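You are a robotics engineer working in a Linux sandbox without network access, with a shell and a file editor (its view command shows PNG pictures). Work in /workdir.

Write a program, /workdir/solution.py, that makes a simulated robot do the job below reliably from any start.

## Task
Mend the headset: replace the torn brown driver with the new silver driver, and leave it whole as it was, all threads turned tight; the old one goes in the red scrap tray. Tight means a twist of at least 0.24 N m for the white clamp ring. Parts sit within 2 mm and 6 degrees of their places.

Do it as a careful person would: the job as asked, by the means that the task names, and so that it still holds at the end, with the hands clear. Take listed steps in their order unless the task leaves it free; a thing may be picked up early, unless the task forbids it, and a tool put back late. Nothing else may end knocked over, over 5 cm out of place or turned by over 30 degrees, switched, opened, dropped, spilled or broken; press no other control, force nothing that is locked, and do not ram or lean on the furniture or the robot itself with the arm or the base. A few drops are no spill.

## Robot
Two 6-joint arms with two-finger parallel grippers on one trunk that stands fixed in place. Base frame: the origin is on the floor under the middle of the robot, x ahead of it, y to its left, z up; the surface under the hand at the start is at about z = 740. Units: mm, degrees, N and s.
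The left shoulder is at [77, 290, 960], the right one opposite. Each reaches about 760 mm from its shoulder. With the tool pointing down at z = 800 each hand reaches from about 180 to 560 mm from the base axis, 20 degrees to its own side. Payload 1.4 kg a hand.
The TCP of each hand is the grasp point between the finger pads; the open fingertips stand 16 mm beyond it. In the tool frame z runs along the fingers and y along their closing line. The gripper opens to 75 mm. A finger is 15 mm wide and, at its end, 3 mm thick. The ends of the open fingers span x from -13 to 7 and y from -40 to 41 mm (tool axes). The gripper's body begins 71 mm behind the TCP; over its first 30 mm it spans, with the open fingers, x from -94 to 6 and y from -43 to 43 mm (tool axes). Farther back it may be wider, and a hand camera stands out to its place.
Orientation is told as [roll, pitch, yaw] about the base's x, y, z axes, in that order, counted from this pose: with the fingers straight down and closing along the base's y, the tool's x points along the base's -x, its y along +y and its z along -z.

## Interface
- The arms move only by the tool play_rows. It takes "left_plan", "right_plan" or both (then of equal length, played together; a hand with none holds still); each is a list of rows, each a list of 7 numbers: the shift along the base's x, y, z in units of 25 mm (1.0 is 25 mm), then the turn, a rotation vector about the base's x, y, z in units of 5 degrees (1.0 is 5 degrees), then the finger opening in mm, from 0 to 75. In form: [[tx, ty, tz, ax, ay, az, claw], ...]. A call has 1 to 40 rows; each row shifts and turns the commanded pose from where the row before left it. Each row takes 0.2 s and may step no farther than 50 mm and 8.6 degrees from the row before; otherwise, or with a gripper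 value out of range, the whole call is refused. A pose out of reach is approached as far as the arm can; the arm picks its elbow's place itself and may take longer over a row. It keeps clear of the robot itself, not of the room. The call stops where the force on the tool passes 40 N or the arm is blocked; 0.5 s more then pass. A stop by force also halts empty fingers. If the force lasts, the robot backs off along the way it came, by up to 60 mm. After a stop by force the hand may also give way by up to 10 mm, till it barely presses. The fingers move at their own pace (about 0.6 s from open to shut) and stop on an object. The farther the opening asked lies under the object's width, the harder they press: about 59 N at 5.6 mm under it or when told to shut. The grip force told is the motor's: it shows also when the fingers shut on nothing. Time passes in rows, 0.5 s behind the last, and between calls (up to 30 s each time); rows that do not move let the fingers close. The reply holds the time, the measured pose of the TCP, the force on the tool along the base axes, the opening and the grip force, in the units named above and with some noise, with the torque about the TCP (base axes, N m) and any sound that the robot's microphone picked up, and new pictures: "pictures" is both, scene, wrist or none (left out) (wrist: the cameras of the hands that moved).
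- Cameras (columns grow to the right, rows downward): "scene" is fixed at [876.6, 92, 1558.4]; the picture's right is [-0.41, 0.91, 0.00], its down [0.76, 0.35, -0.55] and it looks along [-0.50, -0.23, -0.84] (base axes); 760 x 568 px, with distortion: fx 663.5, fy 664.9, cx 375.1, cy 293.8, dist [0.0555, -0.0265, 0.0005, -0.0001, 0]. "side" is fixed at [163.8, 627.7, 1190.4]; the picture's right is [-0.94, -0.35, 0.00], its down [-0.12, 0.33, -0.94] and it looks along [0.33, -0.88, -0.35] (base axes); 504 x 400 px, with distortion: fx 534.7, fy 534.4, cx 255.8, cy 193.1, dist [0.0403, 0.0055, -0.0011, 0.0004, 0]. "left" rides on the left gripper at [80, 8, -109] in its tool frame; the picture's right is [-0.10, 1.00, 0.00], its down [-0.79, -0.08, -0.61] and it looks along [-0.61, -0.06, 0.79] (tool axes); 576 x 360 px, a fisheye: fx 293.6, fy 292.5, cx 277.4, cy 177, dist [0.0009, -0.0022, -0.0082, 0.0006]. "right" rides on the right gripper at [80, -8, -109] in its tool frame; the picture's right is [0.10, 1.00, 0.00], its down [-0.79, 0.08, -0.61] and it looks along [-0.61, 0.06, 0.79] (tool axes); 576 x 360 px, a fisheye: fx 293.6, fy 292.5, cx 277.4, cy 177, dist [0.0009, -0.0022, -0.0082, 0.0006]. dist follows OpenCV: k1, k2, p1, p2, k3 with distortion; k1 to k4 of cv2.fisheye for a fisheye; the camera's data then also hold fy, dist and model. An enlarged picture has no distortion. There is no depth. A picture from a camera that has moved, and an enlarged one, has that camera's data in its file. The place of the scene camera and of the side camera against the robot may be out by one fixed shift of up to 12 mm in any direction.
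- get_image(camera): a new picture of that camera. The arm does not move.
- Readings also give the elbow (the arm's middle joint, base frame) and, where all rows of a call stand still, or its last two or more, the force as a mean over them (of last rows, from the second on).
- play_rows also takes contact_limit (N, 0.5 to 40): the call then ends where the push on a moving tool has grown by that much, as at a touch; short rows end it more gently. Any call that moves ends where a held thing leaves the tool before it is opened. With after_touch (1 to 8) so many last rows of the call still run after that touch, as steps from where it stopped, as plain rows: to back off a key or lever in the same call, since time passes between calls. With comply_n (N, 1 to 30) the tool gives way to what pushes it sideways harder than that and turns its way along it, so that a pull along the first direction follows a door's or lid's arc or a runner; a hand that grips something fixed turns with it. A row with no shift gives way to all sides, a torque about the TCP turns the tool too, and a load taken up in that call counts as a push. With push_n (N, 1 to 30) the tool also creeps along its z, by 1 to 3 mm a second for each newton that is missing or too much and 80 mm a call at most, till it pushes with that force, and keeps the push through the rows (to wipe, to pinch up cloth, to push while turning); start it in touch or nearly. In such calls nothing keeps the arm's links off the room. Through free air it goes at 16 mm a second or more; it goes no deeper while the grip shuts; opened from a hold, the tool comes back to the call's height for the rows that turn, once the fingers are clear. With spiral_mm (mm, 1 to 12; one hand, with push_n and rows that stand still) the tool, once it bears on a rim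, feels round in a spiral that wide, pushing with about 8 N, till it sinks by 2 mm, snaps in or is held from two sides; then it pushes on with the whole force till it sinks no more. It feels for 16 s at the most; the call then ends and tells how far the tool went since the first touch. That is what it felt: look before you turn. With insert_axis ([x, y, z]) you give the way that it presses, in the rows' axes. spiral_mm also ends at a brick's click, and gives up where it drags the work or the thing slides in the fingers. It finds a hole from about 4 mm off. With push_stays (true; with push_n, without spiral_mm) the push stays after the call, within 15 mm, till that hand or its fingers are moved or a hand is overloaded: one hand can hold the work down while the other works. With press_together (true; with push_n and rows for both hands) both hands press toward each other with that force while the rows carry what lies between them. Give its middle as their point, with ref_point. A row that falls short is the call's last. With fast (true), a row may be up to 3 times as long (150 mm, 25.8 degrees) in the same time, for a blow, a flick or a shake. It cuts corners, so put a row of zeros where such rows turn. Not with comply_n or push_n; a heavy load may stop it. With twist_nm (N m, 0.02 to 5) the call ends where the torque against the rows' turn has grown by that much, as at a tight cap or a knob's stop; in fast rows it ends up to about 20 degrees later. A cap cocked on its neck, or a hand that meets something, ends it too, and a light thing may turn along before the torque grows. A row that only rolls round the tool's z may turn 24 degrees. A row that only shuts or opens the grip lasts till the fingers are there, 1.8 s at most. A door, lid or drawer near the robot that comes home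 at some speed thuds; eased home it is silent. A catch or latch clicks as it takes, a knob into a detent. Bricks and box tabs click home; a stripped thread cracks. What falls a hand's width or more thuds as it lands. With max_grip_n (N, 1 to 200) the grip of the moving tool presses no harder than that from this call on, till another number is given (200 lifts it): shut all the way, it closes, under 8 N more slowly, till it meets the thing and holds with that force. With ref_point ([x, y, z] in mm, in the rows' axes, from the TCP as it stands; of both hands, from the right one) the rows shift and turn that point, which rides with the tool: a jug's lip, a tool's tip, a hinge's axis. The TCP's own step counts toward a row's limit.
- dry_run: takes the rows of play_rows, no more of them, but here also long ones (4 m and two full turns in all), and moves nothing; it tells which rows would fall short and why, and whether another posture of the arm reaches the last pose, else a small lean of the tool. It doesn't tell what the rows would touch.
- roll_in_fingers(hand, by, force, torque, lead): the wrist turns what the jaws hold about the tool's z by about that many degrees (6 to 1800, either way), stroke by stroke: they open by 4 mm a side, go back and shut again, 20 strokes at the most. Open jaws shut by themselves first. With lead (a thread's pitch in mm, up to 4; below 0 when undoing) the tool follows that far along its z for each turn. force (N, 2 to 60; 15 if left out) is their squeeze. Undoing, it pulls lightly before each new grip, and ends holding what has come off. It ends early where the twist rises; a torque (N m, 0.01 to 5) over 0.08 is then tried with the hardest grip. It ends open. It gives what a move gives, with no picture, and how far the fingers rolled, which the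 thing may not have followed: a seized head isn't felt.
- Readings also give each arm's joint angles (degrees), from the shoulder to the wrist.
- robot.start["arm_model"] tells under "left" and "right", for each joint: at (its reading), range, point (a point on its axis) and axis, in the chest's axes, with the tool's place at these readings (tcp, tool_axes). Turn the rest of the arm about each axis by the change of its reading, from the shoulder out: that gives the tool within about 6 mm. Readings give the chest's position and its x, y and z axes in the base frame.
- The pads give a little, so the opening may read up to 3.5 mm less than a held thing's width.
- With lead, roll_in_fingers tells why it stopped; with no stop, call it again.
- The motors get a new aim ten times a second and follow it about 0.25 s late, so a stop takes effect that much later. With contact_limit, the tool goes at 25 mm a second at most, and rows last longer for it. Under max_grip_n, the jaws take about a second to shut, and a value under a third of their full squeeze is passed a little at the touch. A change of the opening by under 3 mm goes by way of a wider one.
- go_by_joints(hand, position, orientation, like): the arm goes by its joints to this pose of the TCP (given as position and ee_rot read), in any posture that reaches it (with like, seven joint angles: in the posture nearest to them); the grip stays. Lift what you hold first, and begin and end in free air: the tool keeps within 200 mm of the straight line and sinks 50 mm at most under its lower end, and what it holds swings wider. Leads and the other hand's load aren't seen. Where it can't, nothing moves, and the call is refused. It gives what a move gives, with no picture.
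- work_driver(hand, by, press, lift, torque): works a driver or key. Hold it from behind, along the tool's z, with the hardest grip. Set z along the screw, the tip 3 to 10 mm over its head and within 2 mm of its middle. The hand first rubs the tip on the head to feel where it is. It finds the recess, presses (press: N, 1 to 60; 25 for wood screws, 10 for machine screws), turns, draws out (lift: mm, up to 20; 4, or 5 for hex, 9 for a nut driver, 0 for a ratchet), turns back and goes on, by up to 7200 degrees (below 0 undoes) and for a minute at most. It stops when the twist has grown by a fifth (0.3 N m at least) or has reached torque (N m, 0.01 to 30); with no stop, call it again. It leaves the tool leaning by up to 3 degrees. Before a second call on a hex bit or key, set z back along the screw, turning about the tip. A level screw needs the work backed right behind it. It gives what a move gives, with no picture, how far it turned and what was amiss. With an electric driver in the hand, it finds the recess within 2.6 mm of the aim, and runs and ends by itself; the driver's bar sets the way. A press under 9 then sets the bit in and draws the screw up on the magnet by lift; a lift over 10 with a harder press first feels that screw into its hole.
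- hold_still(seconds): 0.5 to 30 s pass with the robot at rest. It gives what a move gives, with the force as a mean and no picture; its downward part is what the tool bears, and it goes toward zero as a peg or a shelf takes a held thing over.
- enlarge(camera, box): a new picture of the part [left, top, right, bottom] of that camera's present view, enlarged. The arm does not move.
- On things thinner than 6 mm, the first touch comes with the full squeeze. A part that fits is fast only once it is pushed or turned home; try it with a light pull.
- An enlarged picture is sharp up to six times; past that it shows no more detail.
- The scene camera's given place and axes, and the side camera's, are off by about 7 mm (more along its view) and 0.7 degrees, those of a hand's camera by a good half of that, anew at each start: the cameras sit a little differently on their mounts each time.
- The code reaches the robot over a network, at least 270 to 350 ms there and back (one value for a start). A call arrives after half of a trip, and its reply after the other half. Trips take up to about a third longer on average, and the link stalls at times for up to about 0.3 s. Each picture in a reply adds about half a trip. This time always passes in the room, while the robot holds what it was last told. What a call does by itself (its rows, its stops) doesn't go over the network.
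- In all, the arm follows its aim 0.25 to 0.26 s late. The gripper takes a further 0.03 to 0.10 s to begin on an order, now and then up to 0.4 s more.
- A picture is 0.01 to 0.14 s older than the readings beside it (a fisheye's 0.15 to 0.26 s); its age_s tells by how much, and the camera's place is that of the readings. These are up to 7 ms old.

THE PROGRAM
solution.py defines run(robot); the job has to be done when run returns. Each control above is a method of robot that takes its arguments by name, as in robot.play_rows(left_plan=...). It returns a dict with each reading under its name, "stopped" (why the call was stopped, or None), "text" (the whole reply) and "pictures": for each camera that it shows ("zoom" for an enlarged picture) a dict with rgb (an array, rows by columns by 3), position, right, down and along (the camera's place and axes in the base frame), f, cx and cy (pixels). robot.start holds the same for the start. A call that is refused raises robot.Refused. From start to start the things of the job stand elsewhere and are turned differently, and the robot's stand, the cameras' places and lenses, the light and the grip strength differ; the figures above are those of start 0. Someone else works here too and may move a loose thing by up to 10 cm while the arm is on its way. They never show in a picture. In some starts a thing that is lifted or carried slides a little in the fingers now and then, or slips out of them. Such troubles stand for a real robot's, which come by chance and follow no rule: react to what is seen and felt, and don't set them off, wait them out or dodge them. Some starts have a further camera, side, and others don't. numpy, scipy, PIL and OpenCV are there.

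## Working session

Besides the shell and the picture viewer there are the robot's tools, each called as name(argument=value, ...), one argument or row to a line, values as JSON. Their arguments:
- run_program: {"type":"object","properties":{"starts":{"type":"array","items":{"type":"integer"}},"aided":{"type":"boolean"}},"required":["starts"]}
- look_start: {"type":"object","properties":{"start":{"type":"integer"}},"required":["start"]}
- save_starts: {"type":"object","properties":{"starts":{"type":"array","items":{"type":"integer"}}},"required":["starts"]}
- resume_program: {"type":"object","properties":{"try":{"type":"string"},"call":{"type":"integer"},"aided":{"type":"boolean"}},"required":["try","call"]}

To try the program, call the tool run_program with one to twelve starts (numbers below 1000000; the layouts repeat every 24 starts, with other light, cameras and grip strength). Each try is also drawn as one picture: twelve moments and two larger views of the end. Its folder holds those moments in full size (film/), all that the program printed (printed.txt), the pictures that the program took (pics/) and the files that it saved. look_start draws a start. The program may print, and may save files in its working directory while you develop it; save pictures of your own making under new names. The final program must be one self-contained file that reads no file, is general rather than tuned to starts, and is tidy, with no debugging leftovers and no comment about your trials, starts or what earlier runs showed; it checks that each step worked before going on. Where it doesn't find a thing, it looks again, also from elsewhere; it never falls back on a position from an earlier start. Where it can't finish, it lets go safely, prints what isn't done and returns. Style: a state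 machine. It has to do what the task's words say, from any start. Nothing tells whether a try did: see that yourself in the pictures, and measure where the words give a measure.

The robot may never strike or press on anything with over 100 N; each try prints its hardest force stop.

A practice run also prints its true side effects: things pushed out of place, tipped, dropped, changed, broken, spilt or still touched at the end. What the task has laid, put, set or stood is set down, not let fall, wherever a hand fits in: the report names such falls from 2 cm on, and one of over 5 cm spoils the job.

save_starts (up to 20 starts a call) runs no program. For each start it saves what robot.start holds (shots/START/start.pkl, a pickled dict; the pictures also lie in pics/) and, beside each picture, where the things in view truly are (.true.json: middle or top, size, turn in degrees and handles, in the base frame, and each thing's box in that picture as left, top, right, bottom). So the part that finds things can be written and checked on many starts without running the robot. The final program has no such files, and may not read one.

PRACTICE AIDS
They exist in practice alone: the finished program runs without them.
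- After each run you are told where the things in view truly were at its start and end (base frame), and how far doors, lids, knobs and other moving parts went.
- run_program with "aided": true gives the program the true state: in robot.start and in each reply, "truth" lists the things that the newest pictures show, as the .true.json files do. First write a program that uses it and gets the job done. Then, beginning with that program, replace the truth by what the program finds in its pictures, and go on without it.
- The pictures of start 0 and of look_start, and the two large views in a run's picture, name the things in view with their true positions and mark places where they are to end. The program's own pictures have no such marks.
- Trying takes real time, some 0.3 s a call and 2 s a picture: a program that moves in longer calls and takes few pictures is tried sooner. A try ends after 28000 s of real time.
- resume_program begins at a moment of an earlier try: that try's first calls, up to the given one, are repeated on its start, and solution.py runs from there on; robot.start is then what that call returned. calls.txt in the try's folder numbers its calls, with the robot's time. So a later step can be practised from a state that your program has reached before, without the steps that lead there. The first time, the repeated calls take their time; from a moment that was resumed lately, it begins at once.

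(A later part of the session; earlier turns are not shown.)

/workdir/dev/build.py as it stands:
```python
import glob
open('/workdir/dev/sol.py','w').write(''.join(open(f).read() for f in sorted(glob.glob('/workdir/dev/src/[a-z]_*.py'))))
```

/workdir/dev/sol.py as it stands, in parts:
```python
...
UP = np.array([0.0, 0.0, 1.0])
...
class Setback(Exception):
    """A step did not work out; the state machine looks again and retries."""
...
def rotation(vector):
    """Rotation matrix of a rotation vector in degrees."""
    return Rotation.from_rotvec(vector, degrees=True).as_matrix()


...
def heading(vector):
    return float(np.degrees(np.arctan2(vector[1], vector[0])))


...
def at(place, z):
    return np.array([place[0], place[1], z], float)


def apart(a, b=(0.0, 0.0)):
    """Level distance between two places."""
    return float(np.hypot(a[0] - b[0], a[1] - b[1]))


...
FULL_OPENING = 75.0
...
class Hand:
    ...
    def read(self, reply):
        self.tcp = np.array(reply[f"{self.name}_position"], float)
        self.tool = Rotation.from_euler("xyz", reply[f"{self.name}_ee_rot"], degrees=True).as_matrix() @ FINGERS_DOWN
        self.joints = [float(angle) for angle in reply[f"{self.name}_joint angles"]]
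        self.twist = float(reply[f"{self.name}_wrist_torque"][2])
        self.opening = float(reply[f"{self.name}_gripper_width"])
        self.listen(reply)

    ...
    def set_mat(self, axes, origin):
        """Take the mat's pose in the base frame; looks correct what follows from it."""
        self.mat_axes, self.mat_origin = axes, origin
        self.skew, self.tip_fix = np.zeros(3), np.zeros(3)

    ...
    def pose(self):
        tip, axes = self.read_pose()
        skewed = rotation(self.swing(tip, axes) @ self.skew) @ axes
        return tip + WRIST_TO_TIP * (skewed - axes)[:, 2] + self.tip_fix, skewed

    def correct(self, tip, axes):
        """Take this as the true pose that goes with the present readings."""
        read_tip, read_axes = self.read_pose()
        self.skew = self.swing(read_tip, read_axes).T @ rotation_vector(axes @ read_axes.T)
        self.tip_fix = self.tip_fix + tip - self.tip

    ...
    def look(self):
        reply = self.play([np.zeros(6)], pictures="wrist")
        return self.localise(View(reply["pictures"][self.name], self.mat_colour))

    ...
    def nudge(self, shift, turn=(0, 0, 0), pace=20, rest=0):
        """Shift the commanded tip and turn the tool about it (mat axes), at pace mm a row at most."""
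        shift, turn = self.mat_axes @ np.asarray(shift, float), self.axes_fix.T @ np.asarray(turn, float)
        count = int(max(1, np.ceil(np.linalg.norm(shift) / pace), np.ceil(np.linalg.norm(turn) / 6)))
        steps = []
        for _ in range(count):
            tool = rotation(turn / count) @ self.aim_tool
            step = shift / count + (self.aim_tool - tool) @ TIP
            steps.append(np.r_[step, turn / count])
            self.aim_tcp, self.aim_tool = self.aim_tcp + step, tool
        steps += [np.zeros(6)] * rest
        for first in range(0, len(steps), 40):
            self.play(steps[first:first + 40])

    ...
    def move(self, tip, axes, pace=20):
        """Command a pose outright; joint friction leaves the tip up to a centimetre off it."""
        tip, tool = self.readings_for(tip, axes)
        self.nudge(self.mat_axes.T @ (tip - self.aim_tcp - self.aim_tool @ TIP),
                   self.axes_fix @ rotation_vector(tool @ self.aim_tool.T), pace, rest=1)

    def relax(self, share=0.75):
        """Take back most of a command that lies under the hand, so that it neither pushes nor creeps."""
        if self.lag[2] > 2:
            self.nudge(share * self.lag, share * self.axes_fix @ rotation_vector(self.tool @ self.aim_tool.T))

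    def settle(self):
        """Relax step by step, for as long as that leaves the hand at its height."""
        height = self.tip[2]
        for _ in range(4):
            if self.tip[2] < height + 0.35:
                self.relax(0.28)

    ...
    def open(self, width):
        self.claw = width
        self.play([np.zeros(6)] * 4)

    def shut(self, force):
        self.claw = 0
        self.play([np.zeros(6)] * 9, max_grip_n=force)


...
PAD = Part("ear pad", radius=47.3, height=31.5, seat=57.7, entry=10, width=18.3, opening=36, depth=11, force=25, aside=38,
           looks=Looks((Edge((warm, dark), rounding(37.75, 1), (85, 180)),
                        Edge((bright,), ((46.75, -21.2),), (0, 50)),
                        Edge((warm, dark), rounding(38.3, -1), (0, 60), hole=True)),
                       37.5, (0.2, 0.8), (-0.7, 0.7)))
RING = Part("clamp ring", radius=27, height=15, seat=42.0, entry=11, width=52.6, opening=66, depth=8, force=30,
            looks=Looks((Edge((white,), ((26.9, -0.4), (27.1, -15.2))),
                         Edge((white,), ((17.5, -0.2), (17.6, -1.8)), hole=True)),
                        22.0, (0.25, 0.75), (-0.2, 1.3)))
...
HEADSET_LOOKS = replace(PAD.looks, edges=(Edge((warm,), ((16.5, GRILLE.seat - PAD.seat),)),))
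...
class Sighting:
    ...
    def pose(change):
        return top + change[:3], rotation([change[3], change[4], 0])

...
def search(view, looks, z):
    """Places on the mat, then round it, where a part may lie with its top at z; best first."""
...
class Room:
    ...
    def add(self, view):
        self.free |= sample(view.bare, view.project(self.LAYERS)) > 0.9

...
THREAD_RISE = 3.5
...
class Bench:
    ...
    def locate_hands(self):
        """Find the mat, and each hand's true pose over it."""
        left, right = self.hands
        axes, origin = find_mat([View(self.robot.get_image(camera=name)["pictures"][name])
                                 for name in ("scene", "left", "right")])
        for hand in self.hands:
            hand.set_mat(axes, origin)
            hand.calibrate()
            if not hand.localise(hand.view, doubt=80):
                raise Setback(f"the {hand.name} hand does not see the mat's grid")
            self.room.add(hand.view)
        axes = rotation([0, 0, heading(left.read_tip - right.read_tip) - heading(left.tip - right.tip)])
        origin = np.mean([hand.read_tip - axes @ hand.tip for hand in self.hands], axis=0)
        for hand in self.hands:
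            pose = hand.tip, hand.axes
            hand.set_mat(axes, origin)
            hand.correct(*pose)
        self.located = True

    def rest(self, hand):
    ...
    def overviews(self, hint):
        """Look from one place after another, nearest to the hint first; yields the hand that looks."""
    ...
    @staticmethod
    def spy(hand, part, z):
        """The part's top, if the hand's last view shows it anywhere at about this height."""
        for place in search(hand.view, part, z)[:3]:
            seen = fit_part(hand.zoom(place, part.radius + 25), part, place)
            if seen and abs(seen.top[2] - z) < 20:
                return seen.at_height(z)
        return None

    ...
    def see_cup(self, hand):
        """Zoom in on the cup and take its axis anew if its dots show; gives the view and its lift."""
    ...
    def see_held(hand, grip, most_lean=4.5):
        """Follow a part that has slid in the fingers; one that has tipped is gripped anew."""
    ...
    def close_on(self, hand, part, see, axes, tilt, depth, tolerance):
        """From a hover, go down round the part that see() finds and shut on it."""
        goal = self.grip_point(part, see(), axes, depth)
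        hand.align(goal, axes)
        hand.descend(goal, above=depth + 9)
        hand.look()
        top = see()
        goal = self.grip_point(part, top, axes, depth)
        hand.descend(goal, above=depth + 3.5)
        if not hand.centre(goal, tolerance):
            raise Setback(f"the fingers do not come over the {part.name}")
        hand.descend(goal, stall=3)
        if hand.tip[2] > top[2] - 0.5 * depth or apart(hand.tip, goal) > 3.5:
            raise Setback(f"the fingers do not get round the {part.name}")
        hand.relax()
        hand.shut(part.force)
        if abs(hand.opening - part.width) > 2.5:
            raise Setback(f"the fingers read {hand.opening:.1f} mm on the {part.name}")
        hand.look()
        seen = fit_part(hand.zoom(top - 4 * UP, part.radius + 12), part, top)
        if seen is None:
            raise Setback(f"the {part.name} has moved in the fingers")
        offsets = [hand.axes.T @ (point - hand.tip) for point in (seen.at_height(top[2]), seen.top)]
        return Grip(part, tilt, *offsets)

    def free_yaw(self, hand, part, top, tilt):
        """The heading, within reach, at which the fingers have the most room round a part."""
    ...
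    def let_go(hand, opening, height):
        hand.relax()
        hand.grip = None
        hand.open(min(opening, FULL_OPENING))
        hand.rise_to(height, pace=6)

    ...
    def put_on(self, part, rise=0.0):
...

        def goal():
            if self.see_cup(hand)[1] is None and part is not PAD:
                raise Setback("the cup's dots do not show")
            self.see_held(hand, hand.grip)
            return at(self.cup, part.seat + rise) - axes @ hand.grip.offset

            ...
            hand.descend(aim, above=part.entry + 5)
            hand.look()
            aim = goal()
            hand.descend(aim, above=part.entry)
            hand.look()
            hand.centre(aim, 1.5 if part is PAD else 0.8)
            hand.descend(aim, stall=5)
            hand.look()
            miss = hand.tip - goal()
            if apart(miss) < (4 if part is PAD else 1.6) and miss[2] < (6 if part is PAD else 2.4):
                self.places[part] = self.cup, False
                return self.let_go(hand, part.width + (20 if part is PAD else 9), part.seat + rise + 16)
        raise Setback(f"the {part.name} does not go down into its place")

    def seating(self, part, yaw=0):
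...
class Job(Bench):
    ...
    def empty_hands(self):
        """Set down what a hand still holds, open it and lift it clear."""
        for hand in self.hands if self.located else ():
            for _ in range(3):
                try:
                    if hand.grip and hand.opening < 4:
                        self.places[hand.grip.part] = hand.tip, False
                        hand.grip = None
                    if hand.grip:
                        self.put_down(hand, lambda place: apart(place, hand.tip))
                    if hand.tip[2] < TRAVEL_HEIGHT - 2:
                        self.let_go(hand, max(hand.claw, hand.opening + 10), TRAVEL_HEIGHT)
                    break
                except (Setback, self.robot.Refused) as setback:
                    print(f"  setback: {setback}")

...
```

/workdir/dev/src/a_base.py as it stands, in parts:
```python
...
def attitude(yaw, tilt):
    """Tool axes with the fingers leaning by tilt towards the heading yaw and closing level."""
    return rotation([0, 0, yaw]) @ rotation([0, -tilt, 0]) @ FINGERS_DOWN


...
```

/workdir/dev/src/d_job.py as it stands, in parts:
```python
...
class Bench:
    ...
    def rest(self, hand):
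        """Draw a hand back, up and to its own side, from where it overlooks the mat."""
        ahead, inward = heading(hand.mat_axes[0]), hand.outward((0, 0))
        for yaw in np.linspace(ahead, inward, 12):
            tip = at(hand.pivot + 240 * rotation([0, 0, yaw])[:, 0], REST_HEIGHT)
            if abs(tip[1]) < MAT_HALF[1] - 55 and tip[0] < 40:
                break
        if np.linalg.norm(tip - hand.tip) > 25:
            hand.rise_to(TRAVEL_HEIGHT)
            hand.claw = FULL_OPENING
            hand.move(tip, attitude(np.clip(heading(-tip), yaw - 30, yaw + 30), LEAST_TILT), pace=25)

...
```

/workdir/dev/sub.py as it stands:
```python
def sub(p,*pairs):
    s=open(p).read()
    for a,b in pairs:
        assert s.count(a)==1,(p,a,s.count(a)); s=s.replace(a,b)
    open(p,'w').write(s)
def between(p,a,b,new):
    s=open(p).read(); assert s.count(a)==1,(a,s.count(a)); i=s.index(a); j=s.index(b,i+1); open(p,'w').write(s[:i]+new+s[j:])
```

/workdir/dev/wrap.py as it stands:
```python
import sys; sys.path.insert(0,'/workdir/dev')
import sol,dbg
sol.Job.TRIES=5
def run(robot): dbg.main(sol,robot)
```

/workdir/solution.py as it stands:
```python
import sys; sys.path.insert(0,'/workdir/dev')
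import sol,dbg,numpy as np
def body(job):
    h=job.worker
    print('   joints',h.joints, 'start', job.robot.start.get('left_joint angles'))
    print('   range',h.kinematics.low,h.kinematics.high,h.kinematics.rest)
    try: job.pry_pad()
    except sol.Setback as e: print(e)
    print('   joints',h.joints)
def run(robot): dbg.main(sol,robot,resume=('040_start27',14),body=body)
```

```bash
cd /workdir/dev; cat > /tmp/e.py <<'E'
from sub import *
sub('src/d_job.py',
("""            self.room.add(hand.view)
        axes = rotation([0, 0, heading(left.read_tip - right.read_tip) - heading(left.tip - right.tip)])
""","""            self.room.add(hand.view)
        self.square_up()
        self.located = True

    def square_up(self):
        \"\"\"Take the mat's pose in the base frame from where both hands have found themselves.\"\"\"
        left, right = self.hands
        axes = rotation([0, 0, heading(left.read_tip - right.read_tip) - heading(left.tip - right.tip)])
"""),
("""        left, right = self.hands
        axes, origin = find_mat""","""        axes, origin = find_mat"""),
("""            pose = hand.tip, hand.axes
            hand.set_mat(axes, origin)
            hand.correct(*pose)
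        self.located = True
""","""            pose = hand.pose()
            hand.set_mat(axes, origin)
            hand.correct(*pose)
"""),
("""    def spy(hand, part, z):""","""    def spy(hand, part, z, looks=None):"""),
("search(hand.view, part, z)[:3]","search(hand.view, looks or part.looks, z)[:3]"),
("""        hand.relax()
        hand.shut(part.force)""","""        hand.settle()
        hand.shut(part.force)"""),
("""        if seen is None:
            raise Setback("the ear pad is not on the cup")
        self.cup = at(seen.top, 0)
""","""        if seen is None:
            elsewhere = self.spy(hand, PAD, PAD.seat, HEADSET_LOOKS)
            self.cup = self.cup if elsewhere is None else at(elsewhere, 0)
            raise Setback("the ear pad is not where the cup was seen")
        self.cup = at(seen.top, 0)
"""),
("""        def goal():
            if self.see_cup(hand)[1] is None and part is not PAD:
                raise Setback("the cup's dots do not show")
            self.see_held(hand, hand.grip)
""","""        def goal():
            self.see_cup(hand)
            self.see_held(hand, hand.grip)
"""),
("""            miss = hand.tip - goal()
            if apart(miss) < (4 if part is PAD else 1.6) and miss[2] < (6 if part is PAD else 2.4):
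                self.places[part] = self.cup, False
                return self.let_go(hand, part.width + (20 if part is PAD else 9), part.seat + rise + 16)
        raise Setback(f"the {part.name} does not go down into its place")
""","""            goal()
            if self.is_down_on_cup(hand):
                return self.leave_on_cup(hand)
        raise Setback(f"the {part.name} does not go down into its place")

    def is_down_on_cup(self, hand):
        \"\"\"Whether the held part is in its place.  Lifted from there, ring and pad might take the headset along.\"\"\"
        part, top = hand.grip.part, hand.tip + hand.axes @ hand.grip.offset
        across, above = {PAD: (5, 6), RING: (4, THREAD_RISE + 2.4)}.get(part, (1.6, 2.4))
        return apart(top, self.cup) < across and top[2] < part.seat + above

    def leave_on_cup(self, hand):
        part = hand.grip.part
        self.places[part] = self.cup, False
        self.let_go(hand, part.width + (20 if part is PAD else 9), part.seat + 18)
"""),
("""        for _ in range(count):
            hand.nudge(np.zeros(3), direction * 2 * span / count * UP)
            if done():
                break
""","""        with suppress(GripLost):
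            for _ in range(count):
                hand.nudge(np.zeros(3), direction * 2 * span / count * UP)
                if done():
                    break
"""),
("""                    if hand.grip and hand.opening < 4:
                        self.places[hand.grip.part] = hand.tip, False
                        hand.grip = None
                    if hand.grip:
""","""                    if hand.grip and abs(hand.opening - hand.grip.part.width) > 4:
                        self.places[hand.grip.part] = hand.tip, False
                        hand.grip = None
                    if hand.grip and self.is_down_on_cup(hand):
                        self.leave_on_cup(hand)
                    if hand.grip:
"""),
("""        for hand in self.hands:
            if hand.look():
                self.room.add(hand.view)
        for hand in self.overviews(np.zeros(3)):
            pad = self.spy(hand, PAD, PAD.seat)
""","""        for hand in self.hands:
            if hand.look():
                self.room.add(hand.view)
        self.square_up()
        for hand in self.overviews(np.zeros(3)):
            pad = self.spy(hand, PAD, PAD.seat, HEADSET_LOOKS)
"""))
E
python3 - <<'E'
import sys; sys.path.insert(0,'/workdir/dev'); exec(open('/tmp/e.py').read())
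E
python3 build.py; cp wrap.py /workdir/solution.py; python3 -m pyflakes sol.py 2>&1 | head; awk '/== set_ring_on/{p=1} p' ../runs/040_start38/log.txt | cut -c1-150 | sed 's/^ *//; s/  */ /g' | sed -n 20,75p
```

```text
python3.13: No module named pyflakes
fit clamp ring: guess=[63.3 31.3 62.2] top=[63.2 31.3 62. ] at_h=[63.1 31.4 62.2] lean=0.9 q=0.77
[862] descend () {'above': 11} ok=True steps=1 tip-goal=[-0.8 -0.5 11.5]
[863] look l tip=[63.6 31. 49. ] rpy=[ -0.2 -17.7 -23.3] jump=[ 0.1 0.1 -0.2] n=[278] w=52.7
[868] look l tip=[63. 31.1 46.7] rpy=[ -0.2 -17.5 -23.3] jump=[-0.3 -1. 0.1] n=[286] w=52.7
[872] look l tip=[64.1 30.6 46.3] rpy=[ -0.2 -17.6 -23.3] jump=[-0.2 -0.5 -0.1] n=[290] w=52.7
[874] look l tip=[64.2 30.6 46.3] rpy=[ -0.2 -17.6 -23.3] jump=[-0.1 -0.3 -0. ] n=[276] w=52.7
[876] look l tip=[64.3 30.7 46.3] rpy=[ -0.2 -17.6 -23.3] jump=[-0.4 -0.4 0.1] n=[280] w=52.7
[882] descend () {'stall': 5} ok=True steps=6 tip-goal=[ 0.3 -0.3 0.3]
[883] look l tip=[64.7 30.8 37.9] rpy=[ -0.1 -17.8 -23.3] jump=[ 0.1 -0.4 -0.1] n=[262] w=52.7
cup None
setback: the cup's dots do not show
[890] look l tip=[-10.3 -26.3 46.3] rpy=[ 1.8 -17. -34.5] jump=[ 0.3 -0.2 0.2] n=[309] w=52.7
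[895] look l tip=[ -87.6 -157.9 37.6] rpy=[ 0.4 -17.4 -50.2] jump=[ 1.2 -0.4 -2. ] n=[225] w=52.7
[901] look l tip=[ 51.2 209.3 47.8] rpy=[ -1.3 -20.1 -3.8] jump=[-1.3 1.8 3.5] n=[231] w=52.7
[906] look l tip=[ 6.2 279.9 37.5] rpy=[ 0.4 -18. 5. ] jump=[-0.7 -1.2 -0.1] n=[205] w=52.7
setback: no spot stays free for the clamp ring
[911] look l tip=[-69.1 301.1 54.6] rpy=[ 0.1 -22.2 9.8] jump=[ 1.3 -0.1 1.3] n=[180] w=52.7
[914] look l tip=[ 69.8 303.2 42.2] rpy=[ 0.4 -17.7 7.1] jump=[-2.4 3.1 -1.4] n=[105] w=53.1
setback: there is no free spot within reach
setback: there is no free spot within reach
set ring on
== set_ring_on at call 914, t=1292.4, real 01:09:05
[918] look l tip=[-52.9 207.2 46.1] rpy=[ 0.3 -18.3 -4.9] jump=[ 2.3 -2.8 0.6] n=[423] w=66.1
fit clamp ring: guess=[-59.5 212.2 15. ] None
fit clamp ring: guess=[172.5 160. 15. ] None
fit clamp ring: guess=[170. 142.5 15. ] None
fit clamp ring: guess=[175. 212.5 15. ] None
setback: the clamp ring is no longer where it was
setback: there is no free spot within reach
setback: there is no free spot within reach
setback: there is no free spot within reach
set ring on
== set_ring_on at call 922, t=None, real 01:09:30
[925] look l tip=[-185.5 232.6 212.8] rpy=[ 0.5 -11.4 -30.7] jump=[-2.3 -3.2 -0.9] n=[382, 385] w=75.0
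fit clamp ring: guess=[ 90. 300. 15.] top=[ 57.5 300.6 43. ] at_h=[ 91. 301.2 15. ] lean=0.5 q=0.98
fit clamp ring: guess=[ 177.5 -157.5 15. ] None
[928] look r tip=[-188.5 -330.7 209.9] rpy=[ -1.4 -12.7 36.8] jump=[ 2.8 -0.5 -4.2] n=[304, 305] w=74.9
fit clamp ring: guess=[ 72.5 -195. 15. ] top=[ 80.3 -188.5 9.4] at_h=[ 73.8 -192.3 15. ] lean=2.3 q=0.50
[930] look l tip=[-185. 232.6 213.8] rpy=[ 0.6 -11.6 -30.7] jump=[ 0. 0. -0.1] n=[394, 395] w=75.0
[931] look r tip=[-188.4 -330.9 209.4] rpy=[ -1.4 -12.7 36.8] jump=[ 0.1 -0.2 -0.5] n=[308, 305] w=74.9
[934] look r tip=[ 71.9 -193. 41.1] rpy=[ 0.9 -15.6 18.6] jump=[-2.2 -2.2 2.1] n=[358] w=66.1
fit clamp ring: guess=[ 73.8 -192.3 15. ] top=[ 79.6 -190.1 9.9] at_h=[ 75.3 -191.9 15. ] lean=2.0 q=0.52
fit clamp ring: guess=[ 75.3 -191.9 15. ] top=[ 79.5 -190.1 9.9] at_h=[ 75.3 -191.9 15. ] lean=2.0 q=0.53
[942] descend () {'above': 17} ok=True steps=5 tip-goal=[ 0.4 0.3 16.2]
[943] look r tip=[ 77.8 -191.5 22.9] rpy=[ 0.1 -16. 18.3] jump=[ 0.7 -0.3 -0.1] n=[317] w=66.1
fit clamp ring: guess=[ 75.3 -191.9 15. ] None
fit clamp ring: guess=[ 180. -142.5 15. ] None
fit clamp ring: guess=[ 177.5 -182.5 15. ] None
fit clamp ring: guess=[180. 115. 15.] None
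setback: the clamp ring is no longer where it was
[950] look l tip=[-92.8 114.3 36. ] rpy=[ -0. -17.8 -21.5] jump=[2.8 1.7 0.3] n=[341] w=75.0
setback: the clamp ring has slipped
[954] look l tip=[-86.6 104.4 36.5] rpy=[ 0.1 -18.4 -22.1] jump=[-0.2 0.1 -0.2] n=[343] w=75.0
setback: the clamp ring has slipped
[958] look l tip=[-86.8 104.3 35.9] rpy=[ 0.1 -18.4 -22.1] jump=[0.3 0.3 0.2] n=[359] w=75.0
setback: the clamp ring has slipped
```

```bash
cd /workdir/dev; python3 - <<'E'
from sub import *
sub('src/d_job.py',("""            hand.claw = FULL_OPENING
            hand.move(tip, attitude(np.clip""","""            hand.claw = hand.claw if hand.grip else FULL_OPENING
            hand.move(tip, attitude(np.clip"""))
E
python3 build.py; python3 -c "import sol"
```

```text
(no output)
```

run_program(
  starts=[40,47,38,26,29,32,43,46,37,44,35,31],
)

```text
start 40: the program ran to its end; ended at 1468 s after 1019 calls; force stops 0; side effects: none; picture: runs/043_start40/film.png
truly, at the start (base frame, mm): new silver driver middle [636.0, -190.0, 760.0], turned 117.0 degrees; copper grille middle [547.0, 95.0, 789.0], turned -90.0 degrees; white clamp ring middle [547.0, 95.0, 787.0], turned -90.0 degrees; grey ear pad middle [547.0, 95.0, 793.0], turned -90.0 degrees; torn brown driver middle [547.0, 95.0, 783.0], turned -90.0 degrees; scrap top [472.0, -158.0, 756.0], turned 10.0 degrees; red scrap tray middle [472.0, -158.0, 763.0], turned 10.0 degrees; teal work board middle [485.0, 65.0, 756.0], turned -90.0 degrees; one-ear headset middle [487.0, 98.0, 768.0], turned -90.0 degrees
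truly, at the end (base frame, mm): new silver driver middle [548.0, 94.0, 783.0], turned 157.0 degrees; copper grille middle [548.0, 95.0, 789.0], turned -91.0 degrees; white clamp ring middle [544.0, 394.0, 760.0], turned -14.0 degrees; grey ear pad middle [408.0, 181.0, 767.0], turned -87.0 degrees; torn brown driver middle [471.0, -160.0, 764.0], turned -121.0 degrees; scrap top [472.0, -158.0, 756.0], turned 10.0 degrees; red scrap tray middle [472.0, -158.0, 763.0], turned 10.0 degrees; one-ear headset middle [488.0, 97.0, 768.0], turned -90.0 degrees; teal work board middle [485.0, 65.0, 756.0], turned -90.0 degrees
get bearings
loosen pad
take pad off
unscrew ring
take ring off
  setback: the clamp ring has moved in the fingers
take ring off
  setback: no spot stays free for the clamp ring
take ring off
take grille off
take old driver out
scrap old driver
check tray
fit new driver
fit grille
set ring on
  setback: the clamp ring has moved in the fingers
set ring on
  setback: the clamp ring has moved in the fingers
set ring on
  setback: the clamp ring has moved in the fingers
set ring on
  setback: the clamp ring has moved in the fingers
set ring on
  setback: the clamp ring has moved in the fingers
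Giving up at: set ring on
Not done: tighten the clamp ring; fit the ear pad

start 47: the program ran to its end; ended at 1029 s after 635 calls; force stops 0; side effects: none; picture: runs/043_start47/film.png
truly, at the start (base frame, mm): new silver driver middle [539.0, -29.0, 760.0], turned 68.0 degrees; copper grille middle [547.0, 145.0, 789.0], turned -90.0 degrees; white clamp ring middle [547.0, 145.0, 787.0], turned -90.0 degrees; grey ear pad middle [547.0, 145.0, 793.0], turned -90.0 degrees; torn brown driver middle [547.0, 145.0, 783.0], turned -90.0 degrees; scrap top [523.0, -137.0, 756.0], turned 147.0 degrees; one-ear headset middle [487.0, 147.0, 768.0], turned -90.0 degrees; teal work board middle [485.0, 115.0, 756.0], turned -90.0 degrees; red scrap tray middle [523.0, -137.0, 763.0], turned 147.0 degrees
truly, at the end (base frame, mm): new silver driver middle [539.0, -29.0, 760.0], turned 68.0 degrees; copper grille middle [521.0, 335.0, 755.0], turned -65.0 degrees; white clamp ring middle [425.0, 327.0, 760.0], turned 1.0 degrees; grey ear pad middle [401.0, 224.0, 767.0], turned -85.0 degrees; torn brown driver middle [522.0, -138.0, 764.0], turned -122.0 degrees; scrap top [523.0, -137.0, 756.0], turned 147.0 degrees; red scrap tray middle [523.0, -137.0, 763.0], turned 147.0 degrees; one-ear headset middle [489.0, 147.0, 768.0], turned -89.0 degrees; teal work board middle [485.0, 115.0, 756.0], turned -90.0 degrees
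get bearings
loosen pad
take pad off
unscrew ring
take ring off
take grille off
take old driver out
scrap old driver
check tray
scrap old driver
  setback: the torn driver is no longer where it was
scrap old driver
  setback: the torn driver is not to be seen
scrap old driver
  setback: the torn driver is no longer where it was
scrap old driver
  setback: the torn driver is no longer where it was
Giving up at: scrap old driver
Not done: put the torn driver in the tray; fit the new driver; fit the grille; tighten the clamp ring; fit the ear pad

start 38: the program ran to its end; ended at 1461 s after 1032 calls; force stops 0; side effects: none; picture: runs/043_start38/film.png
truly, at the start (base frame, mm): new silver driver middle [598.0, -195.0, 760.0], turned -2.0 degrees; copper grille middle [547.0, 95.0, 789.0], turned -90.0 degrees; white clamp ring middle [547.0, 95.0, 787.0], turned -90.0 degrees; grey ear pad middle [547.0, 95.0, 793.0], turned -90.0 degrees; torn brown driver middle [547.0, 95.0, 783.0], turned -90.0 degrees; scrap top [445.0, -215.0, 756.0], turned -90.0 degrees; red scrap tray middle [445.0, -215.0, 763.0], turned -90.0 degrees; one-ear headset middle [487.0, 98.0, 768.0], turned -90.0 degrees; teal work board middle [485.0, 65.0, 756.0], turned -90.0 degrees
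truly, at the end (base frame, mm): new silver driver middle [549.0, 93.0, 783.0], turned 41.0 degrees; copper grille middle [549.0, 93.0, 789.0], turned -94.0 degrees; white clamp ring middle [549.0, 93.0, 786.0], turned -51.0 degrees; grey ear pad middle [549.0, 93.0, 793.0], turned -88.0 degrees; torn brown driver middle [446.0, -217.0, 764.0], turned -129.0 degrees; scrap top [445.0, -215.0, 756.0], turned -90.0 degrees; red scrap tray middle [445.0, -215.0, 763.0], turned -90.0 degrees; one-ear headset middle [489.0, 98.0, 768.0], turned -92.0 degrees; teal work board middle [485.0, 65.0, 756.0], turned -90.0 degrees
get bearings
loosen pad
take pad off
unscrew ring
take ring off
take grille off
take old driver out
scrap old driver
check tray
fit new driver
fit grille
set ring on
tighten ring
fit pad
The headset is mended.

start 26: the program ran to its end; ended at 694 s after 407 calls; force stops 0; side effects: none; picture: runs/043_start26/film.png
truly, at the start (base frame, mm): new silver driver middle [624.0, -74.0, 760.0], turned 151.0 degrees; copper grille middle [426.0, 136.0, 789.0], turned -45.0 degrees; white clamp ring middle [426.0, 136.0, 787.0], turned -45.0 degrees; grey ear pad middle [426.0, 136.0, 793.0], turned -45.0 degrees; torn brown driver middle [426.0, 136.0, 783.0], turned -45.0 degrees; scrap top [573.0, -156.0, 756.0], turned -45.0 degrees; one-ear headset middle [382.0, 95.0, 768.0], turned -45.0 degrees; teal work board middle [403.0, 71.0, 756.0], turned -45.0 degrees; red scrap tray middle [573.0, -156.0, 763.0], turned -45.0 degrees; headset leaflet middle [720.0, 227.0, 873.0], turned -36.0 degrees
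truly, at the end (base frame, mm): new silver driver middle [624.0, -74.0, 760.0], turned 151.0 degrees; copper grille middle [396.0, 25.0, 755.0], turned -60.0 degrees; white clamp ring middle [273.0, 70.0, 760.0], turned 5.0 degrees; grey ear pad middle [307.0, 273.0, 767.0], turned -27.0 degrees; torn brown driver middle [240.0, 171.0, 760.0], turned -54.0 degrees; scrap top [573.0, -156.0, 756.0], turned -45.0 degrees; one-ear headset middle [381.0, 94.0, 768.0], turned -44.0 degrees; teal work board middle [403.0, 71.0, 756.0], turned -45.0 degrees; red scrap tray middle [573.0, -156.0, 763.0], turned -45.0 degrees
get bearings
loosen pad
take pad off
unscrew ring
take ring off
take grille off
  setback: the left arm was stopped: out of reach
take grille off
take old driver out
  setback: there is no free spot within reach
  setback: there is no free spot within reach
  setback: there is no free spot within reach
  setback: there is no free spot within reach
take old driver out
scrap old driver
  setback: the right arm was stopped: out of reach
scrap old driver
  setback: the right arm was stopped: out of reach
scrap old driver
  setback: the right arm was stopped: out of reach
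scrap old driver
  setback: the right arm was stopped: out of reach
scrap old driver
  setback: the right arm was stopped: out of reach
Giving up at: scrap old driver
Not done: put the torn driver in the tray; fit the new driver; fit the grille; tighten the clamp ring; fit the ear pad

start 29: the program ran to its end; ended at 1253 s after 849 calls; force stops 0; side effects: none; picture: runs/043_start29/film.png
truly, at the start (base frame, mm): new silver driver middle [582.0, 148.0, 760.0], turned 102.0 degrees; copper grille middle [497.0, 145.0, 789.0], turned -90.0 degrees; white clamp ring middle [497.0, 145.0, 787.0], turned -90.0 degrees; grey ear pad middle [497.0, 145.0, 793.0], turned -90.0 degrees; torn brown driver middle [497.0, 145.0, 783.0], turned -90.0 degrees; scrap top [395.0, -165.0, 756.0], turned -90.0 degrees; one-ear headset middle [437.0, 148.0, 768.0], turned -90.0 degrees; teal work board middle [435.0, 115.0, 756.0], turned -90.0 degrees; red scrap tray middle [395.0, -165.0, 763.0], turned -90.0 degrees
truly, at the end (base frame, mm): new silver driver middle [497.0, 144.0, 783.0], turned 122.0 degrees; copper grille middle [497.0, 144.0, 789.0], turned -95.0 degrees; white clamp ring middle [497.0, 144.0, 786.0], turned -57.0 degrees; grey ear pad middle [497.0, 144.0, 793.0], turned -89.0 degrees; torn brown driver middle [396.0, -166.0, 764.0], turned -127.0 degrees; scrap top [395.0, -165.0, 756.0], turned -90.0 degrees; red scrap tray middle [395.0, -165.0, 763.0], turned -90.0 degrees; one-ear headset middle [438.0, 148.0, 768.0], turned -91.0 degrees; teal work board middle [435.0, 115.0, 756.0], turned -90.0 degrees
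get bearings
loosen pad
take pad off
unscrew ring
take ring off
take grille off
take old driver out
scrap old driver
check tray
fit new driver
fit grille
set ring on
tighten ring
fit pad
The headset is mended.

start 32: the program ran to its end; ended at 146 s after 99 calls; force stops 0; side effects: none; picture: runs/043_start32/film.png
truly, at the start (base frame, mm): new silver driver middle [425.0, -32.0, 760.0], turned 88.0 degrees; copper grille middle [447.0, 145.0, 789.0], turned -90.0 degrees; white clamp ring middle [447.0, 145.0, 787.0], turned -90.0 degrees; grey ear pad middle [447.0, 145.0, 793.0], turned -90.0 degrees; torn brown driver middle [447.0, 145.0, 783.0], turned -90.0 degrees; scrap top [345.0, -165.0, 756.0], turned -90.0 degrees; red scrap tray middle [345.0, -165.0, 763.0], turned -90.0 degrees; one-ear headset middle [387.0, 148.0, 768.0], turned -90.0 degrees; teal work board middle [385.0, 115.0, 756.0], turned -90.0 degrees; headset leaflet middle [682.0, 179.0, 873.0], turned -92.0 degrees
truly, at the end (base frame, mm): new silver driver middle [425.0, -32.0, 760.0], turned 88.0 degrees; copper grille middle [448.0, 146.0, 789.0], turned -92.0 degrees; white clamp ring middle [447.0, 145.0, 787.0], turned -90.0 degrees; grey ear pad middle [417.0, 181.0, 788.0], turned -94.0 degrees; torn brown driver middle [448.0, 145.0, 783.0], turned -91.0 degrees; scrap top [345.0, -165.0, 756.0], turned -90.0 degrees; red scrap tray middle [345.0, -165.0, 763.0], turned -90.0 degrees; one-ear headset middle [388.0, 148.0, 768.0], turned -90.0 degrees; teal work board middle [385.0, 115.0, 756.0], turned -90.0 degrees; headset leaflet middle [682.0, 179.0, 873.0], turned -92.0 degrees
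get bearings
loosen pad
take pad off
  setback: the left arm was stopped: stopped in row 8 (left hand): the held thing left the tool; the commanded pose is now the measured one
take pad off
unscrew ring
  setback: the clamp ring is not on the cup
unscrew ring
  setback: the clamp ring is not on the cup
unscrew ring
  setback: the clamp ring is not on the cup
unscrew ring
  setback: the clamp ring is not on the cup
unscrew ring
  setback: the clamp ring is not on the cup
Giving up at: unscrew ring
Not done: take the torn driver out; put the torn driver in the tray; fit the new driver; fit the grille; tighten the clamp ring; fit the ear pad

start 43: the program ran to its end; ended at 503 s after 330 calls; force stops 0; side effects: none; picture: runs/043_start43/film.png
truly, at the start (base frame, mm): new silver driver middle [506.0, -78.0, 760.0], turned 104.0 degrees; copper grille middle [497.0, 195.0, 789.0], turned -90.0 degrees; white clamp ring middle [497.0, 195.0, 787.0], turned -90.0 degrees; grey ear pad middle [497.0, 195.0, 793.0], turned -90.0 degrees; torn brown driver middle [497.0, 195.0, 783.0], turned -90.0 degrees; scrap top [395.0, -115.0, 756.0], turned -90.0 degrees; one-ear headset middle [437.0, 198.0, 768.0], turned -90.0 degrees; teal work board middle [435.0, 165.0, 756.0], turned -90.0 degrees; red scrap tray middle [395.0, -115.0, 763.0], turned -90.0 degrees
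truly, at the end (base frame, mm): new silver driver middle [506.0, -78.0, 760.0], turned 104.0 degrees; copper grille middle [495.0, 196.0, 789.0], turned -89.0 degrees; white clamp ring middle [496.0, 195.0, 790.0], turned -12.0 degrees; grey ear pad middle [351.0, 273.0, 767.0], turned -78.0 degrees; torn brown driver middle [495.0, 195.0, 783.0], turned -89.0 degrees; scrap top [395.0, -115.0, 756.0], turned -90.0 degrees; red scrap tray middle [395.0, -115.0, 763.0], turned -90.0 degrees; one-ear headset middle [436.0, 197.0, 768.0], turned -90.0 degrees; teal work board middle [435.0, 165.0, 756.0], turned -90.0 degrees
get bearings
loosen pad
take pad off
unscrew ring
take ring off
  setback: the clamp ring has moved in the fingers
take ring off
  setback: the clamp ring has moved in the fingers
take ring off
  setback: the clamp ring has moved in the fingers
take ring off
  setback: the clamp ring has moved in the fingers
take ring off
  setback: the clamp ring has moved in the fingers
Giving up at: take ring off
Not done: take the torn driver out; put the torn driver in the tray; fit the new driver; fit the grille; tighten the clamp ring; fit the ear pad

start 46: the program ran to its end; ended at 1942 s after 1430 calls; force stops 0; side effects: none; picture: runs/043_start46/film.png
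truly, at the start (base frame, mm): new silver driver middle [626.0, -185.0, 760.0], turned 85.0 degrees; copper grille middle [547.0, 95.0, 789.0], turned -90.0 degrees; white clamp ring middle [547.0, 95.0, 787.0], turned -90.0 degrees; grey ear pad middle [547.0, 95.0, 793.0], turned -90.0 degrees; torn brown driver middle [547.0, 95.0, 783.0], turned -90.0 degrees; scrap top [445.0, -215.0, 756.0], turned -90.0 degrees; red scrap tray middle [445.0, -215.0, 763.0], turned -90.0 degrees; teal work board middle [485.0, 65.0, 756.0], turned -90.0 degrees; one-ear headset middle [487.0, 98.0, 768.0], turned -90.0 degrees
truly, at the end (base frame, mm): new silver driver middle [549.0, 93.0, 783.0], turned 96.0 degrees; copper grille middle [549.0, 93.0, 789.0], turned -93.0 degrees; white clamp ring middle [549.0, 93.0, 786.0], turned -56.0 degrees; grey ear pad middle [549.0, 93.0, 793.0], turned -86.0 degrees; torn brown driver middle [445.0, -216.0, 764.0], turned -134.0 degrees; scrap top [445.0, -215.0, 756.0], turned -90.0 degrees; red scrap tray middle [445.0, -215.0, 763.0], turned -90.0 degrees; one-ear headset middle [489.0, 98.0, 768.0], turned -92.0 degrees; teal work board middle [485.0, 65.0, 756.0], turned -90.0 degrees
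get bearings
loosen pad
take pad off
unscrew ring
take ring off
take grille off
take old driver out
scrap old driver
check tray
fit new driver
  setback: the fingers sit too deep or too high on the driver
fit new driver
fit grille
set ring on
tighten ring
fit pad
  setback: the left hand does not come up
fit pad
The headset is mended.

start 37: the program ran to its end; ended at 1641 s after 1115 calls; force stops 0; side effects: hs frame was pushed out of place; picture: runs/043_start37/film.png
truly, at the start (base frame, mm): new silver driver middle [580.0, -118.0, 760.0], turned 116.0 degrees; copper grille middle [497.0, 145.0, 789.0], turned -90.0 degrees; white clamp ring middle [497.0, 145.0, 787.0], turned -90.0 degrees; grey ear pad middle [497.0, 145.0, 793.0], turned -90.0 degrees; torn brown driver middle [497.0, 145.0, 783.0], turned -90.0 degrees; scrap top [429.0, -83.0, 756.0], turned 81.0 degrees; red scrap tray middle [429.0, -83.0, 763.0], turned 81.0 degrees; one-ear headset middle [437.0, 148.0, 768.0], turned -90.0 degrees; teal work board middle [435.0, 115.0, 756.0], turned -90.0 degrees
truly, at the end (base frame, mm): new silver driver middle [479.0, 360.0, 783.0], turned 169.0 degrees; copper grille middle [479.0, 360.0, 789.0], turned -66.0 degrees; white clamp ring middle [479.0, 360.0, 786.0], turned -13.0 degrees; grey ear pad middle [479.0, 360.0, 793.0], turned -63.0 degrees; torn brown driver middle [427.0, -84.0, 764.0], turned -115.0 degrees; scrap top [429.0, -83.0, 756.0], turned 81.0 degrees; one-ear headset middle [424.0, 335.0, 768.0], turned -63.0 degrees; red scrap tray middle [429.0, -83.0, 763.0], turned 81.0 degrees; teal work board middle [435.0, 115.0, 756.0], turned -90.0 degrees
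get bearings
loosen pad
take pad off
unscrew ring
take ring off
take grille off
take old driver out
scrap old driver
check tray
fit new driver
fit grille
  setback: the grille is no longer where it was
fit grille
set ring on
tighten ring
fit pad
  setback: there is no free spot within reach
  setback: there is no free spot within reach
  setback: there is no free spot within reach
  setback: there is no free spot within reach
fit pad
  setback: the ear pad is no longer where it was
fit pad
  setback: the ear pad is no longer where it was
fit pad
  setback: the ear pad is no longer where it was
fit pad
  setback: the ear pad is no longer where it was
Giving up at: fit pad
Not done: fit the ear pad

start 44: the program ran to its end; ended at 1013 s after 670 calls; force stops 0; side effects: none; picture: runs/043_start44/film.png
truly, at the start (base frame, mm): new silver driver middle [486.0, -221.0, 760.0], turned -2.0 degrees; copper grille middle [447.0, 95.0, 789.0], turned -90.0 degrees; white clamp ring middle [447.0, 95.0, 787.0], turned -90.0 degrees; grey ear pad middle [447.0, 95.0, 793.0], turned -90.0 degrees; torn brown driver middle [447.0, 95.0, 783.0], turned -90.0 degrees; scrap top [345.0, -215.0, 756.0], turned -90.0 degrees; red scrap tray middle [345.0, -215.0, 763.0], turned -90.0 degrees; one-ear headset middle [387.0, 98.0, 768.0], turned -90.0 degrees; teal work board middle [385.0, 65.0, 756.0], turned -90.0 degrees
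truly, at the end (base frame, mm): new silver driver middle [397.0, 341.0, 760.0], turned 75.0 degrees; copper grille middle [453.0, 261.0, 755.0], turned -65.0 degrees; white clamp ring middle [330.0, 285.0, 760.0], turned 9.0 degrees; grey ear pad middle [310.0, 181.0, 767.0], turned -81.0 degrees; torn brown driver middle [347.0, -216.0, 764.0], turned -131.0 degrees; scrap top [345.0, -215.0, 756.0], turned -90.0 degrees; red scrap tray middle [345.0, -215.0, 763.0], turned -90.0 degrees; one-ear headset middle [388.0, 96.0, 768.0], turned -90.0 degrees; teal work board middle [385.0, 65.0, 756.0], turned -90.0 degrees
get bearings
loosen pad
take pad off
unscrew ring
take ring off
take grille off
take old driver out
scrap old driver
check tray
fit new driver
  setback: the fingers sit too deep or too high on the driver
fit new driver
  setback: the fingers do not get round the new driver
fit new driver
  setback: the fingers sit too deep or too high on the driver
fit new driver
  setback: the fingers sit too deep or too high on the driver
fit new driver
  setback: the new driver sat 0.4 mm and 6.2 degrees off its seat
Giving up at: fit new driver
Not done: fit the new driver; fit the grille; tighten the clamp ring; fit the ear pad

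start 35: the program ran to its end; ended at 1315 s after 903 calls; force stops 0; side effects: none; picture: runs/043_start35/film.png
truly, at the start (base frame, mm): new silver driver middle [528.0, -135.0, 760.0], turned 113.0 degrees; copper grille middle [447.0, 145.0, 789.0], turned -90.0 degrees; white clamp ring middle [447.0, 145.0, 787.0], turned -90.0 degrees; grey ear pad middle [447.0, 145.0, 793.0], turned -90.0 degrees; torn brown driver middle [447.0, 145.0, 783.0], turned -90.0 degrees; scrap top [345.0, -165.0, 756.0], turned -90.0 degrees; one-ear headset middle [387.0, 147.0, 768.0], turned -90.0 degrees; teal work board middle [385.0, 115.0, 756.0], turned -90.0 degrees; red scrap tray middle [345.0, -165.0, 763.0], turned -90.0 degrees; headset leaflet middle [678.0, 164.0, 873.0], turned -90.0 degrees
truly, at the end (base frame, mm): new silver driver middle [446.0, 144.0, 783.0], turned 122.0 degrees; copper grille middle [446.0, 144.0, 789.0], turned -92.0 degrees; white clamp ring middle [447.0, 144.0, 786.0], turned -57.0 degrees; grey ear pad middle [447.0, 144.0, 793.0], turned -89.0 degrees; torn brown driver middle [347.0, -167.0, 764.0], turned -126.0 degrees; scrap top [345.0, -165.0, 756.0], turned -90.0 degrees; red scrap tray middle [345.0, -165.0, 763.0], turned -90.0 degrees; one-ear headset middle [387.0, 148.0, 768.0], turned -91.0 degrees; teal work board middle [385.0, 115.0, 756.0], turned -90.0 degrees; headset leaflet middle [678.0, 164.0, 873.0], turned -90.0 degrees
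get bearings
loosen pad
take pad off
unscrew ring
take ring off
take grille off
take old driver out
scrap old driver
check tray
fit new driver
  setback: the fingers sit too deep or too high on the driver
fit new driver
fit grille
set ring on
tighten ring
fit pad
The headset is mended.

start 31: the program ran to its end; ended at 1465 s after 911 calls; force stops 0; side effects: none; picture: runs/043_start31/film.png
truly, at the start (base frame, mm): new silver driver middle [525.0, 12.0, 760.0], turned -110.0 degrees; copper grille middle [497.0, 195.0, 789.0], turned -90.0 degrees; white clamp ring middle [497.0, 195.0, 787.0], turned -90.0 degrees; grey ear pad middle [497.0, 195.0, 793.0], turned -90.0 degrees; torn brown driver middle [497.0, 195.0, 783.0], turned -90.0 degrees; scrap top [422.0, -57.0, 756.0], turned -179.0 degrees; red scrap tray middle [422.0, -57.0, 763.0], turned -179.0 degrees; one-ear headset middle [437.0, 198.0, 768.0], turned -90.0 degrees; teal work board middle [435.0, 165.0, 756.0], turned -90.0 degrees
truly, at the end (base frame, mm): new silver driver middle [496.0, 195.0, 783.0], turned -106.0 degrees; copper grille middle [354.0, -25.0, 767.0], turned -124.0 degrees; white clamp ring middle [496.0, 376.0, 760.0], turned 11.0 degrees; grey ear pad middle [352.0, 280.0, 767.0], turned -76.0 degrees; torn brown driver middle [425.0, -54.0, 764.0], turned 168.0 degrees; scrap top [422.0, -57.0, 756.0], turned -179.0 degrees; one-ear headset middle [437.0, 197.0, 768.0], turned -89.0 degrees; teal work board middle [435.0, 165.0, 756.0], turned -90.0 degrees; red scrap tray middle [422.0, -57.0, 763.0], turned -179.0 degrees
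get bearings
loosen pad
take pad off
unscrew ring
take ring off
  setback: the clamp ring has moved in the fingers
take ring off
  setback: the clamp ring has moved in the fingers
take ring off
  setback: the clamp ring has moved in the fingers
take ring off
  setback: the clamp ring has moved in the fingers
take ring off
take grille off
  setback: no spot stays free for the grille
  setback: no spot stays free for the grille
  setback: the left arm was stopped: out of reach
  setback: the left arm was stopped: out of reach
take grille off
  setback: the left arm was stopped: out of reach
take grille off
take old driver out
  setback: the left arm was stopped: out of reach
  setback: the left arm was stopped: out of reach
  setback: the left arm was stopped: out of reach
  setback: the left arm was stopped: out of reach
take old driver out
scrap old driver
check tray
fit new driver
fit grille
  setback: the left arm was stopped: stopped in row 8 (left hand): the held thing left the tool; the commanded pose is now the measured one
fit grille
  setback: the grille is not to be seen
fit grille
  setback: the grille is not to be seen
fit grille
  setback: the grille is not to be seen
fit grille
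  setback: the grille is not to be seen
Giving up at: fit grille
Not done: fit the grille; tighten the clamp ring; fit the ear pad
```

```bash
cd /workdir/runs; cat > /workdir/dev/lg.sh <<'E'
#!/bin/bash
# lg.sh run pattern before after [max matches]
grep -m ${5:-1} -B${3:-10} -A${4:-3} -E "$2" /workdir/runs/$1/log.txt | cut -c1-${6:-220} | sed 's/^ *//; s/  */ /g; s/\[ /[/g'
E
chmod +x /workdir/dev/lg.sh; for r in 043_*; do echo $r $(grep "== " $r/log.txt | tail -1 | sed 's/.*real//'); done; /workdir/dev/lg.sh 043_start43 "moved in the fingers" 14 1; /workdir/dev/lg.sh 043_start31 "moved in the fingers" 4 1 4; /workdir/dev/lg.sh 043_start40 "moved in the fingers" 4 1 3
```

```text
043_start26 01:54:44
043_start29 02:10:58
043_start31 02:16:25
043_start32 01:39:39
043_start35 02:14:12
043_start37 02:26:53
043_start38 02:15:47
043_start40 02:17:22
043_start43 01:51:01
043_start44 01:59:52
043_start46 02:30:05
043_start47 02:01:35
take ring off
== take_ring_off at call 210, t=340.1, real 01:47:01
[213] look l tip=[65.6 32.5 66.1] rpy=[0.4 -13.1 -11.5] jump=[2.8 1.2 -0.5] n=[273] w=66.7
cup [60.6 30.5 0.1]
fit clamp ring: guess=[60.6 30.5 43. ] top=[61.2 30.5 45.5] at_h=[63.1 29.9 43. ] lean=0.4 q=0.76
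[218] descend () {'above': 17} ok=True steps=2 tip-goal=[0.1 -0.4 17.6]
[219] look l tip=[62.5 29.3 55. ] rpy=[-0.1 -11.8 -12.6] jump=[-0.5 -0.5 -0.2] n=[260] w=66.7
cup [60.5 30.5 0. ]
fit clamp ring: guess=[60.5 30.5 43. ] top=[61.1 30.6 45.5] at_h=[63.2 29.9 43. ] lean=0.6 q=0.77
[222] descend () {'above': 11.5} ok=True steps=2 tip-goal=[0.7 -1.4 11. ]
[227] descend () {'stall': 3} ok=True steps=5 tip-goal=[-1.1 0.4 -1.2]
[230] shut 30 w=52.2 moved=[-1.3 1.1 -1.5] lag=[-1.3 -0.1 0.2]
[231] look l tip=[60.4 30.3 33.5] rpy=[0.2 -11.9 -12.7] jump=[0.3 -0.1 -0.3] n=[248] w=52.2
fit clamp ring: guess=[61.1 30.6 45.5] None
setback: the clamp ring has moved in the fingers
take ring off
[235] descend () {'stall': 3} ok=True steps=6 tip-goal=[-0.3 -0.9 -0.5]
[240] shut 30 w=51.8 moved=[0.6 0.7 0.2] lag=[1. 1. 1.9]
[241] look l tip=[63.9 29.8 36.6] rpy=[0.1 -12.2 -13.7] jump=[-0. -0.9 -0.2] n=[252] w=51.8
fit clamp ring: guess=[62.4 31. 45.3] None
setback: the clamp ring has moved in the fingers
take ring off
--
[260] descend () {'stall': 3} ok=True steps=5 tip-goal=[0.2 0.1 0.3]
[265] shut 30 w=51.9 moved=[-1.4 0.4 -1.9] lag=[-1.5 0.1 -0. ]
[266] look l tip=[62.1 30.2 35.1] rpy=[0. -12.2 -13.5] jump=[0.2 0.4 -0.6] n=[235] w=51.9
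fit clamp ring: guess=[62.8 30.2 45.4] None
setback: the clamp ring has moved in the fingers
take ring off
--
[285] descend () {'stall': 3} ok=True steps=5 tip-goal=[0.4 0.1 -0.2]
[290] shut 30 w=51.7 moved=[0.5 0.1 -0.2] lag=[0.5 -0.5 1.8]
[291] look l tip=[64.5 29.6 37. ] rpy=[0.1 -12.7 -13.5] jump=[0.1 0.4 -0.1] n=[236] w=51.7
fit clamp ring: guess=[62.9 30. 45.3] None
setback: the clamp ring has moved in the fingers
take ring off
--
[308] descend () {'stall': 3} ok=True steps=4 tip-goal=[-1.3 0.2 -0. ]
[313] shut 30 w=52.0 moved=[-0.2 0. -0.5] lag=[-0.3 -0.1 1. ]
[314] look l tip=[63. 29.9 36.9] rpy=[0.1 -12.5 -13.5] jump=[-0.1 0.2 -0.2] n=[244] w=52.0
fit clamp ring: guess=[63.2 30. 45.3] None
setback: the clamp ring has moved in the fingers
take ring off
[382] descend () {'stall': 3} ok=True steps=4 tip-goal=[-0.5 0. -0.3]
[387] shut 30 w=52.2 moved=[-0.3 -0.3 -0.1] lag=[0.7 -1.4 3.3]
[388] look l tip=[65.9 29.4 37.1] rpy=[0. -22.3 -23. ] jump=[0.2 1.2 -0.2] n=[185] w=52.2
fit clamp ring: guess=[64.6 29.8 45.5] None
setback: the clamp ring has moved in the fingers
take ring off
--
[896] descend () {'stall': 3} ok=True steps=4 tip-goal=[-2.5 -1. -2.3]
[898] shut 30 w=52.6 moved=[0.1 0.1 -0.1] lag=[-1.2 -2.2 5.6]
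[899] look l tip=[58.4 332.7 4.6] rpy=[-0.1 -21.8 11.3] jump=[-0.7 0.4 -0.4] n=[145] w=52.6
fit clamp ring: guess=[59.9 332.9 15. ] None
setback: the clamp ring has moved in the fingers
set ring on
--
[921] descend () {'stall': 3} ok=True steps=5 tip-goal=[-1.4 0.3 -0.8]
[926] shut 30 w=52.3 moved=[-0. 0.1 -0. ] lag=[0.3 -1. 2.9]
[927] look l tip=[59.8 332.4 5.7] rpy=[0.3 -21.9 11.1] jump=[-0.3 0.1 -0.4] n=[135] w=52.3
fit clamp ring: guess=[60. 333. 15.] None
setback: the clamp ring has moved in the fingers
set ring on
```

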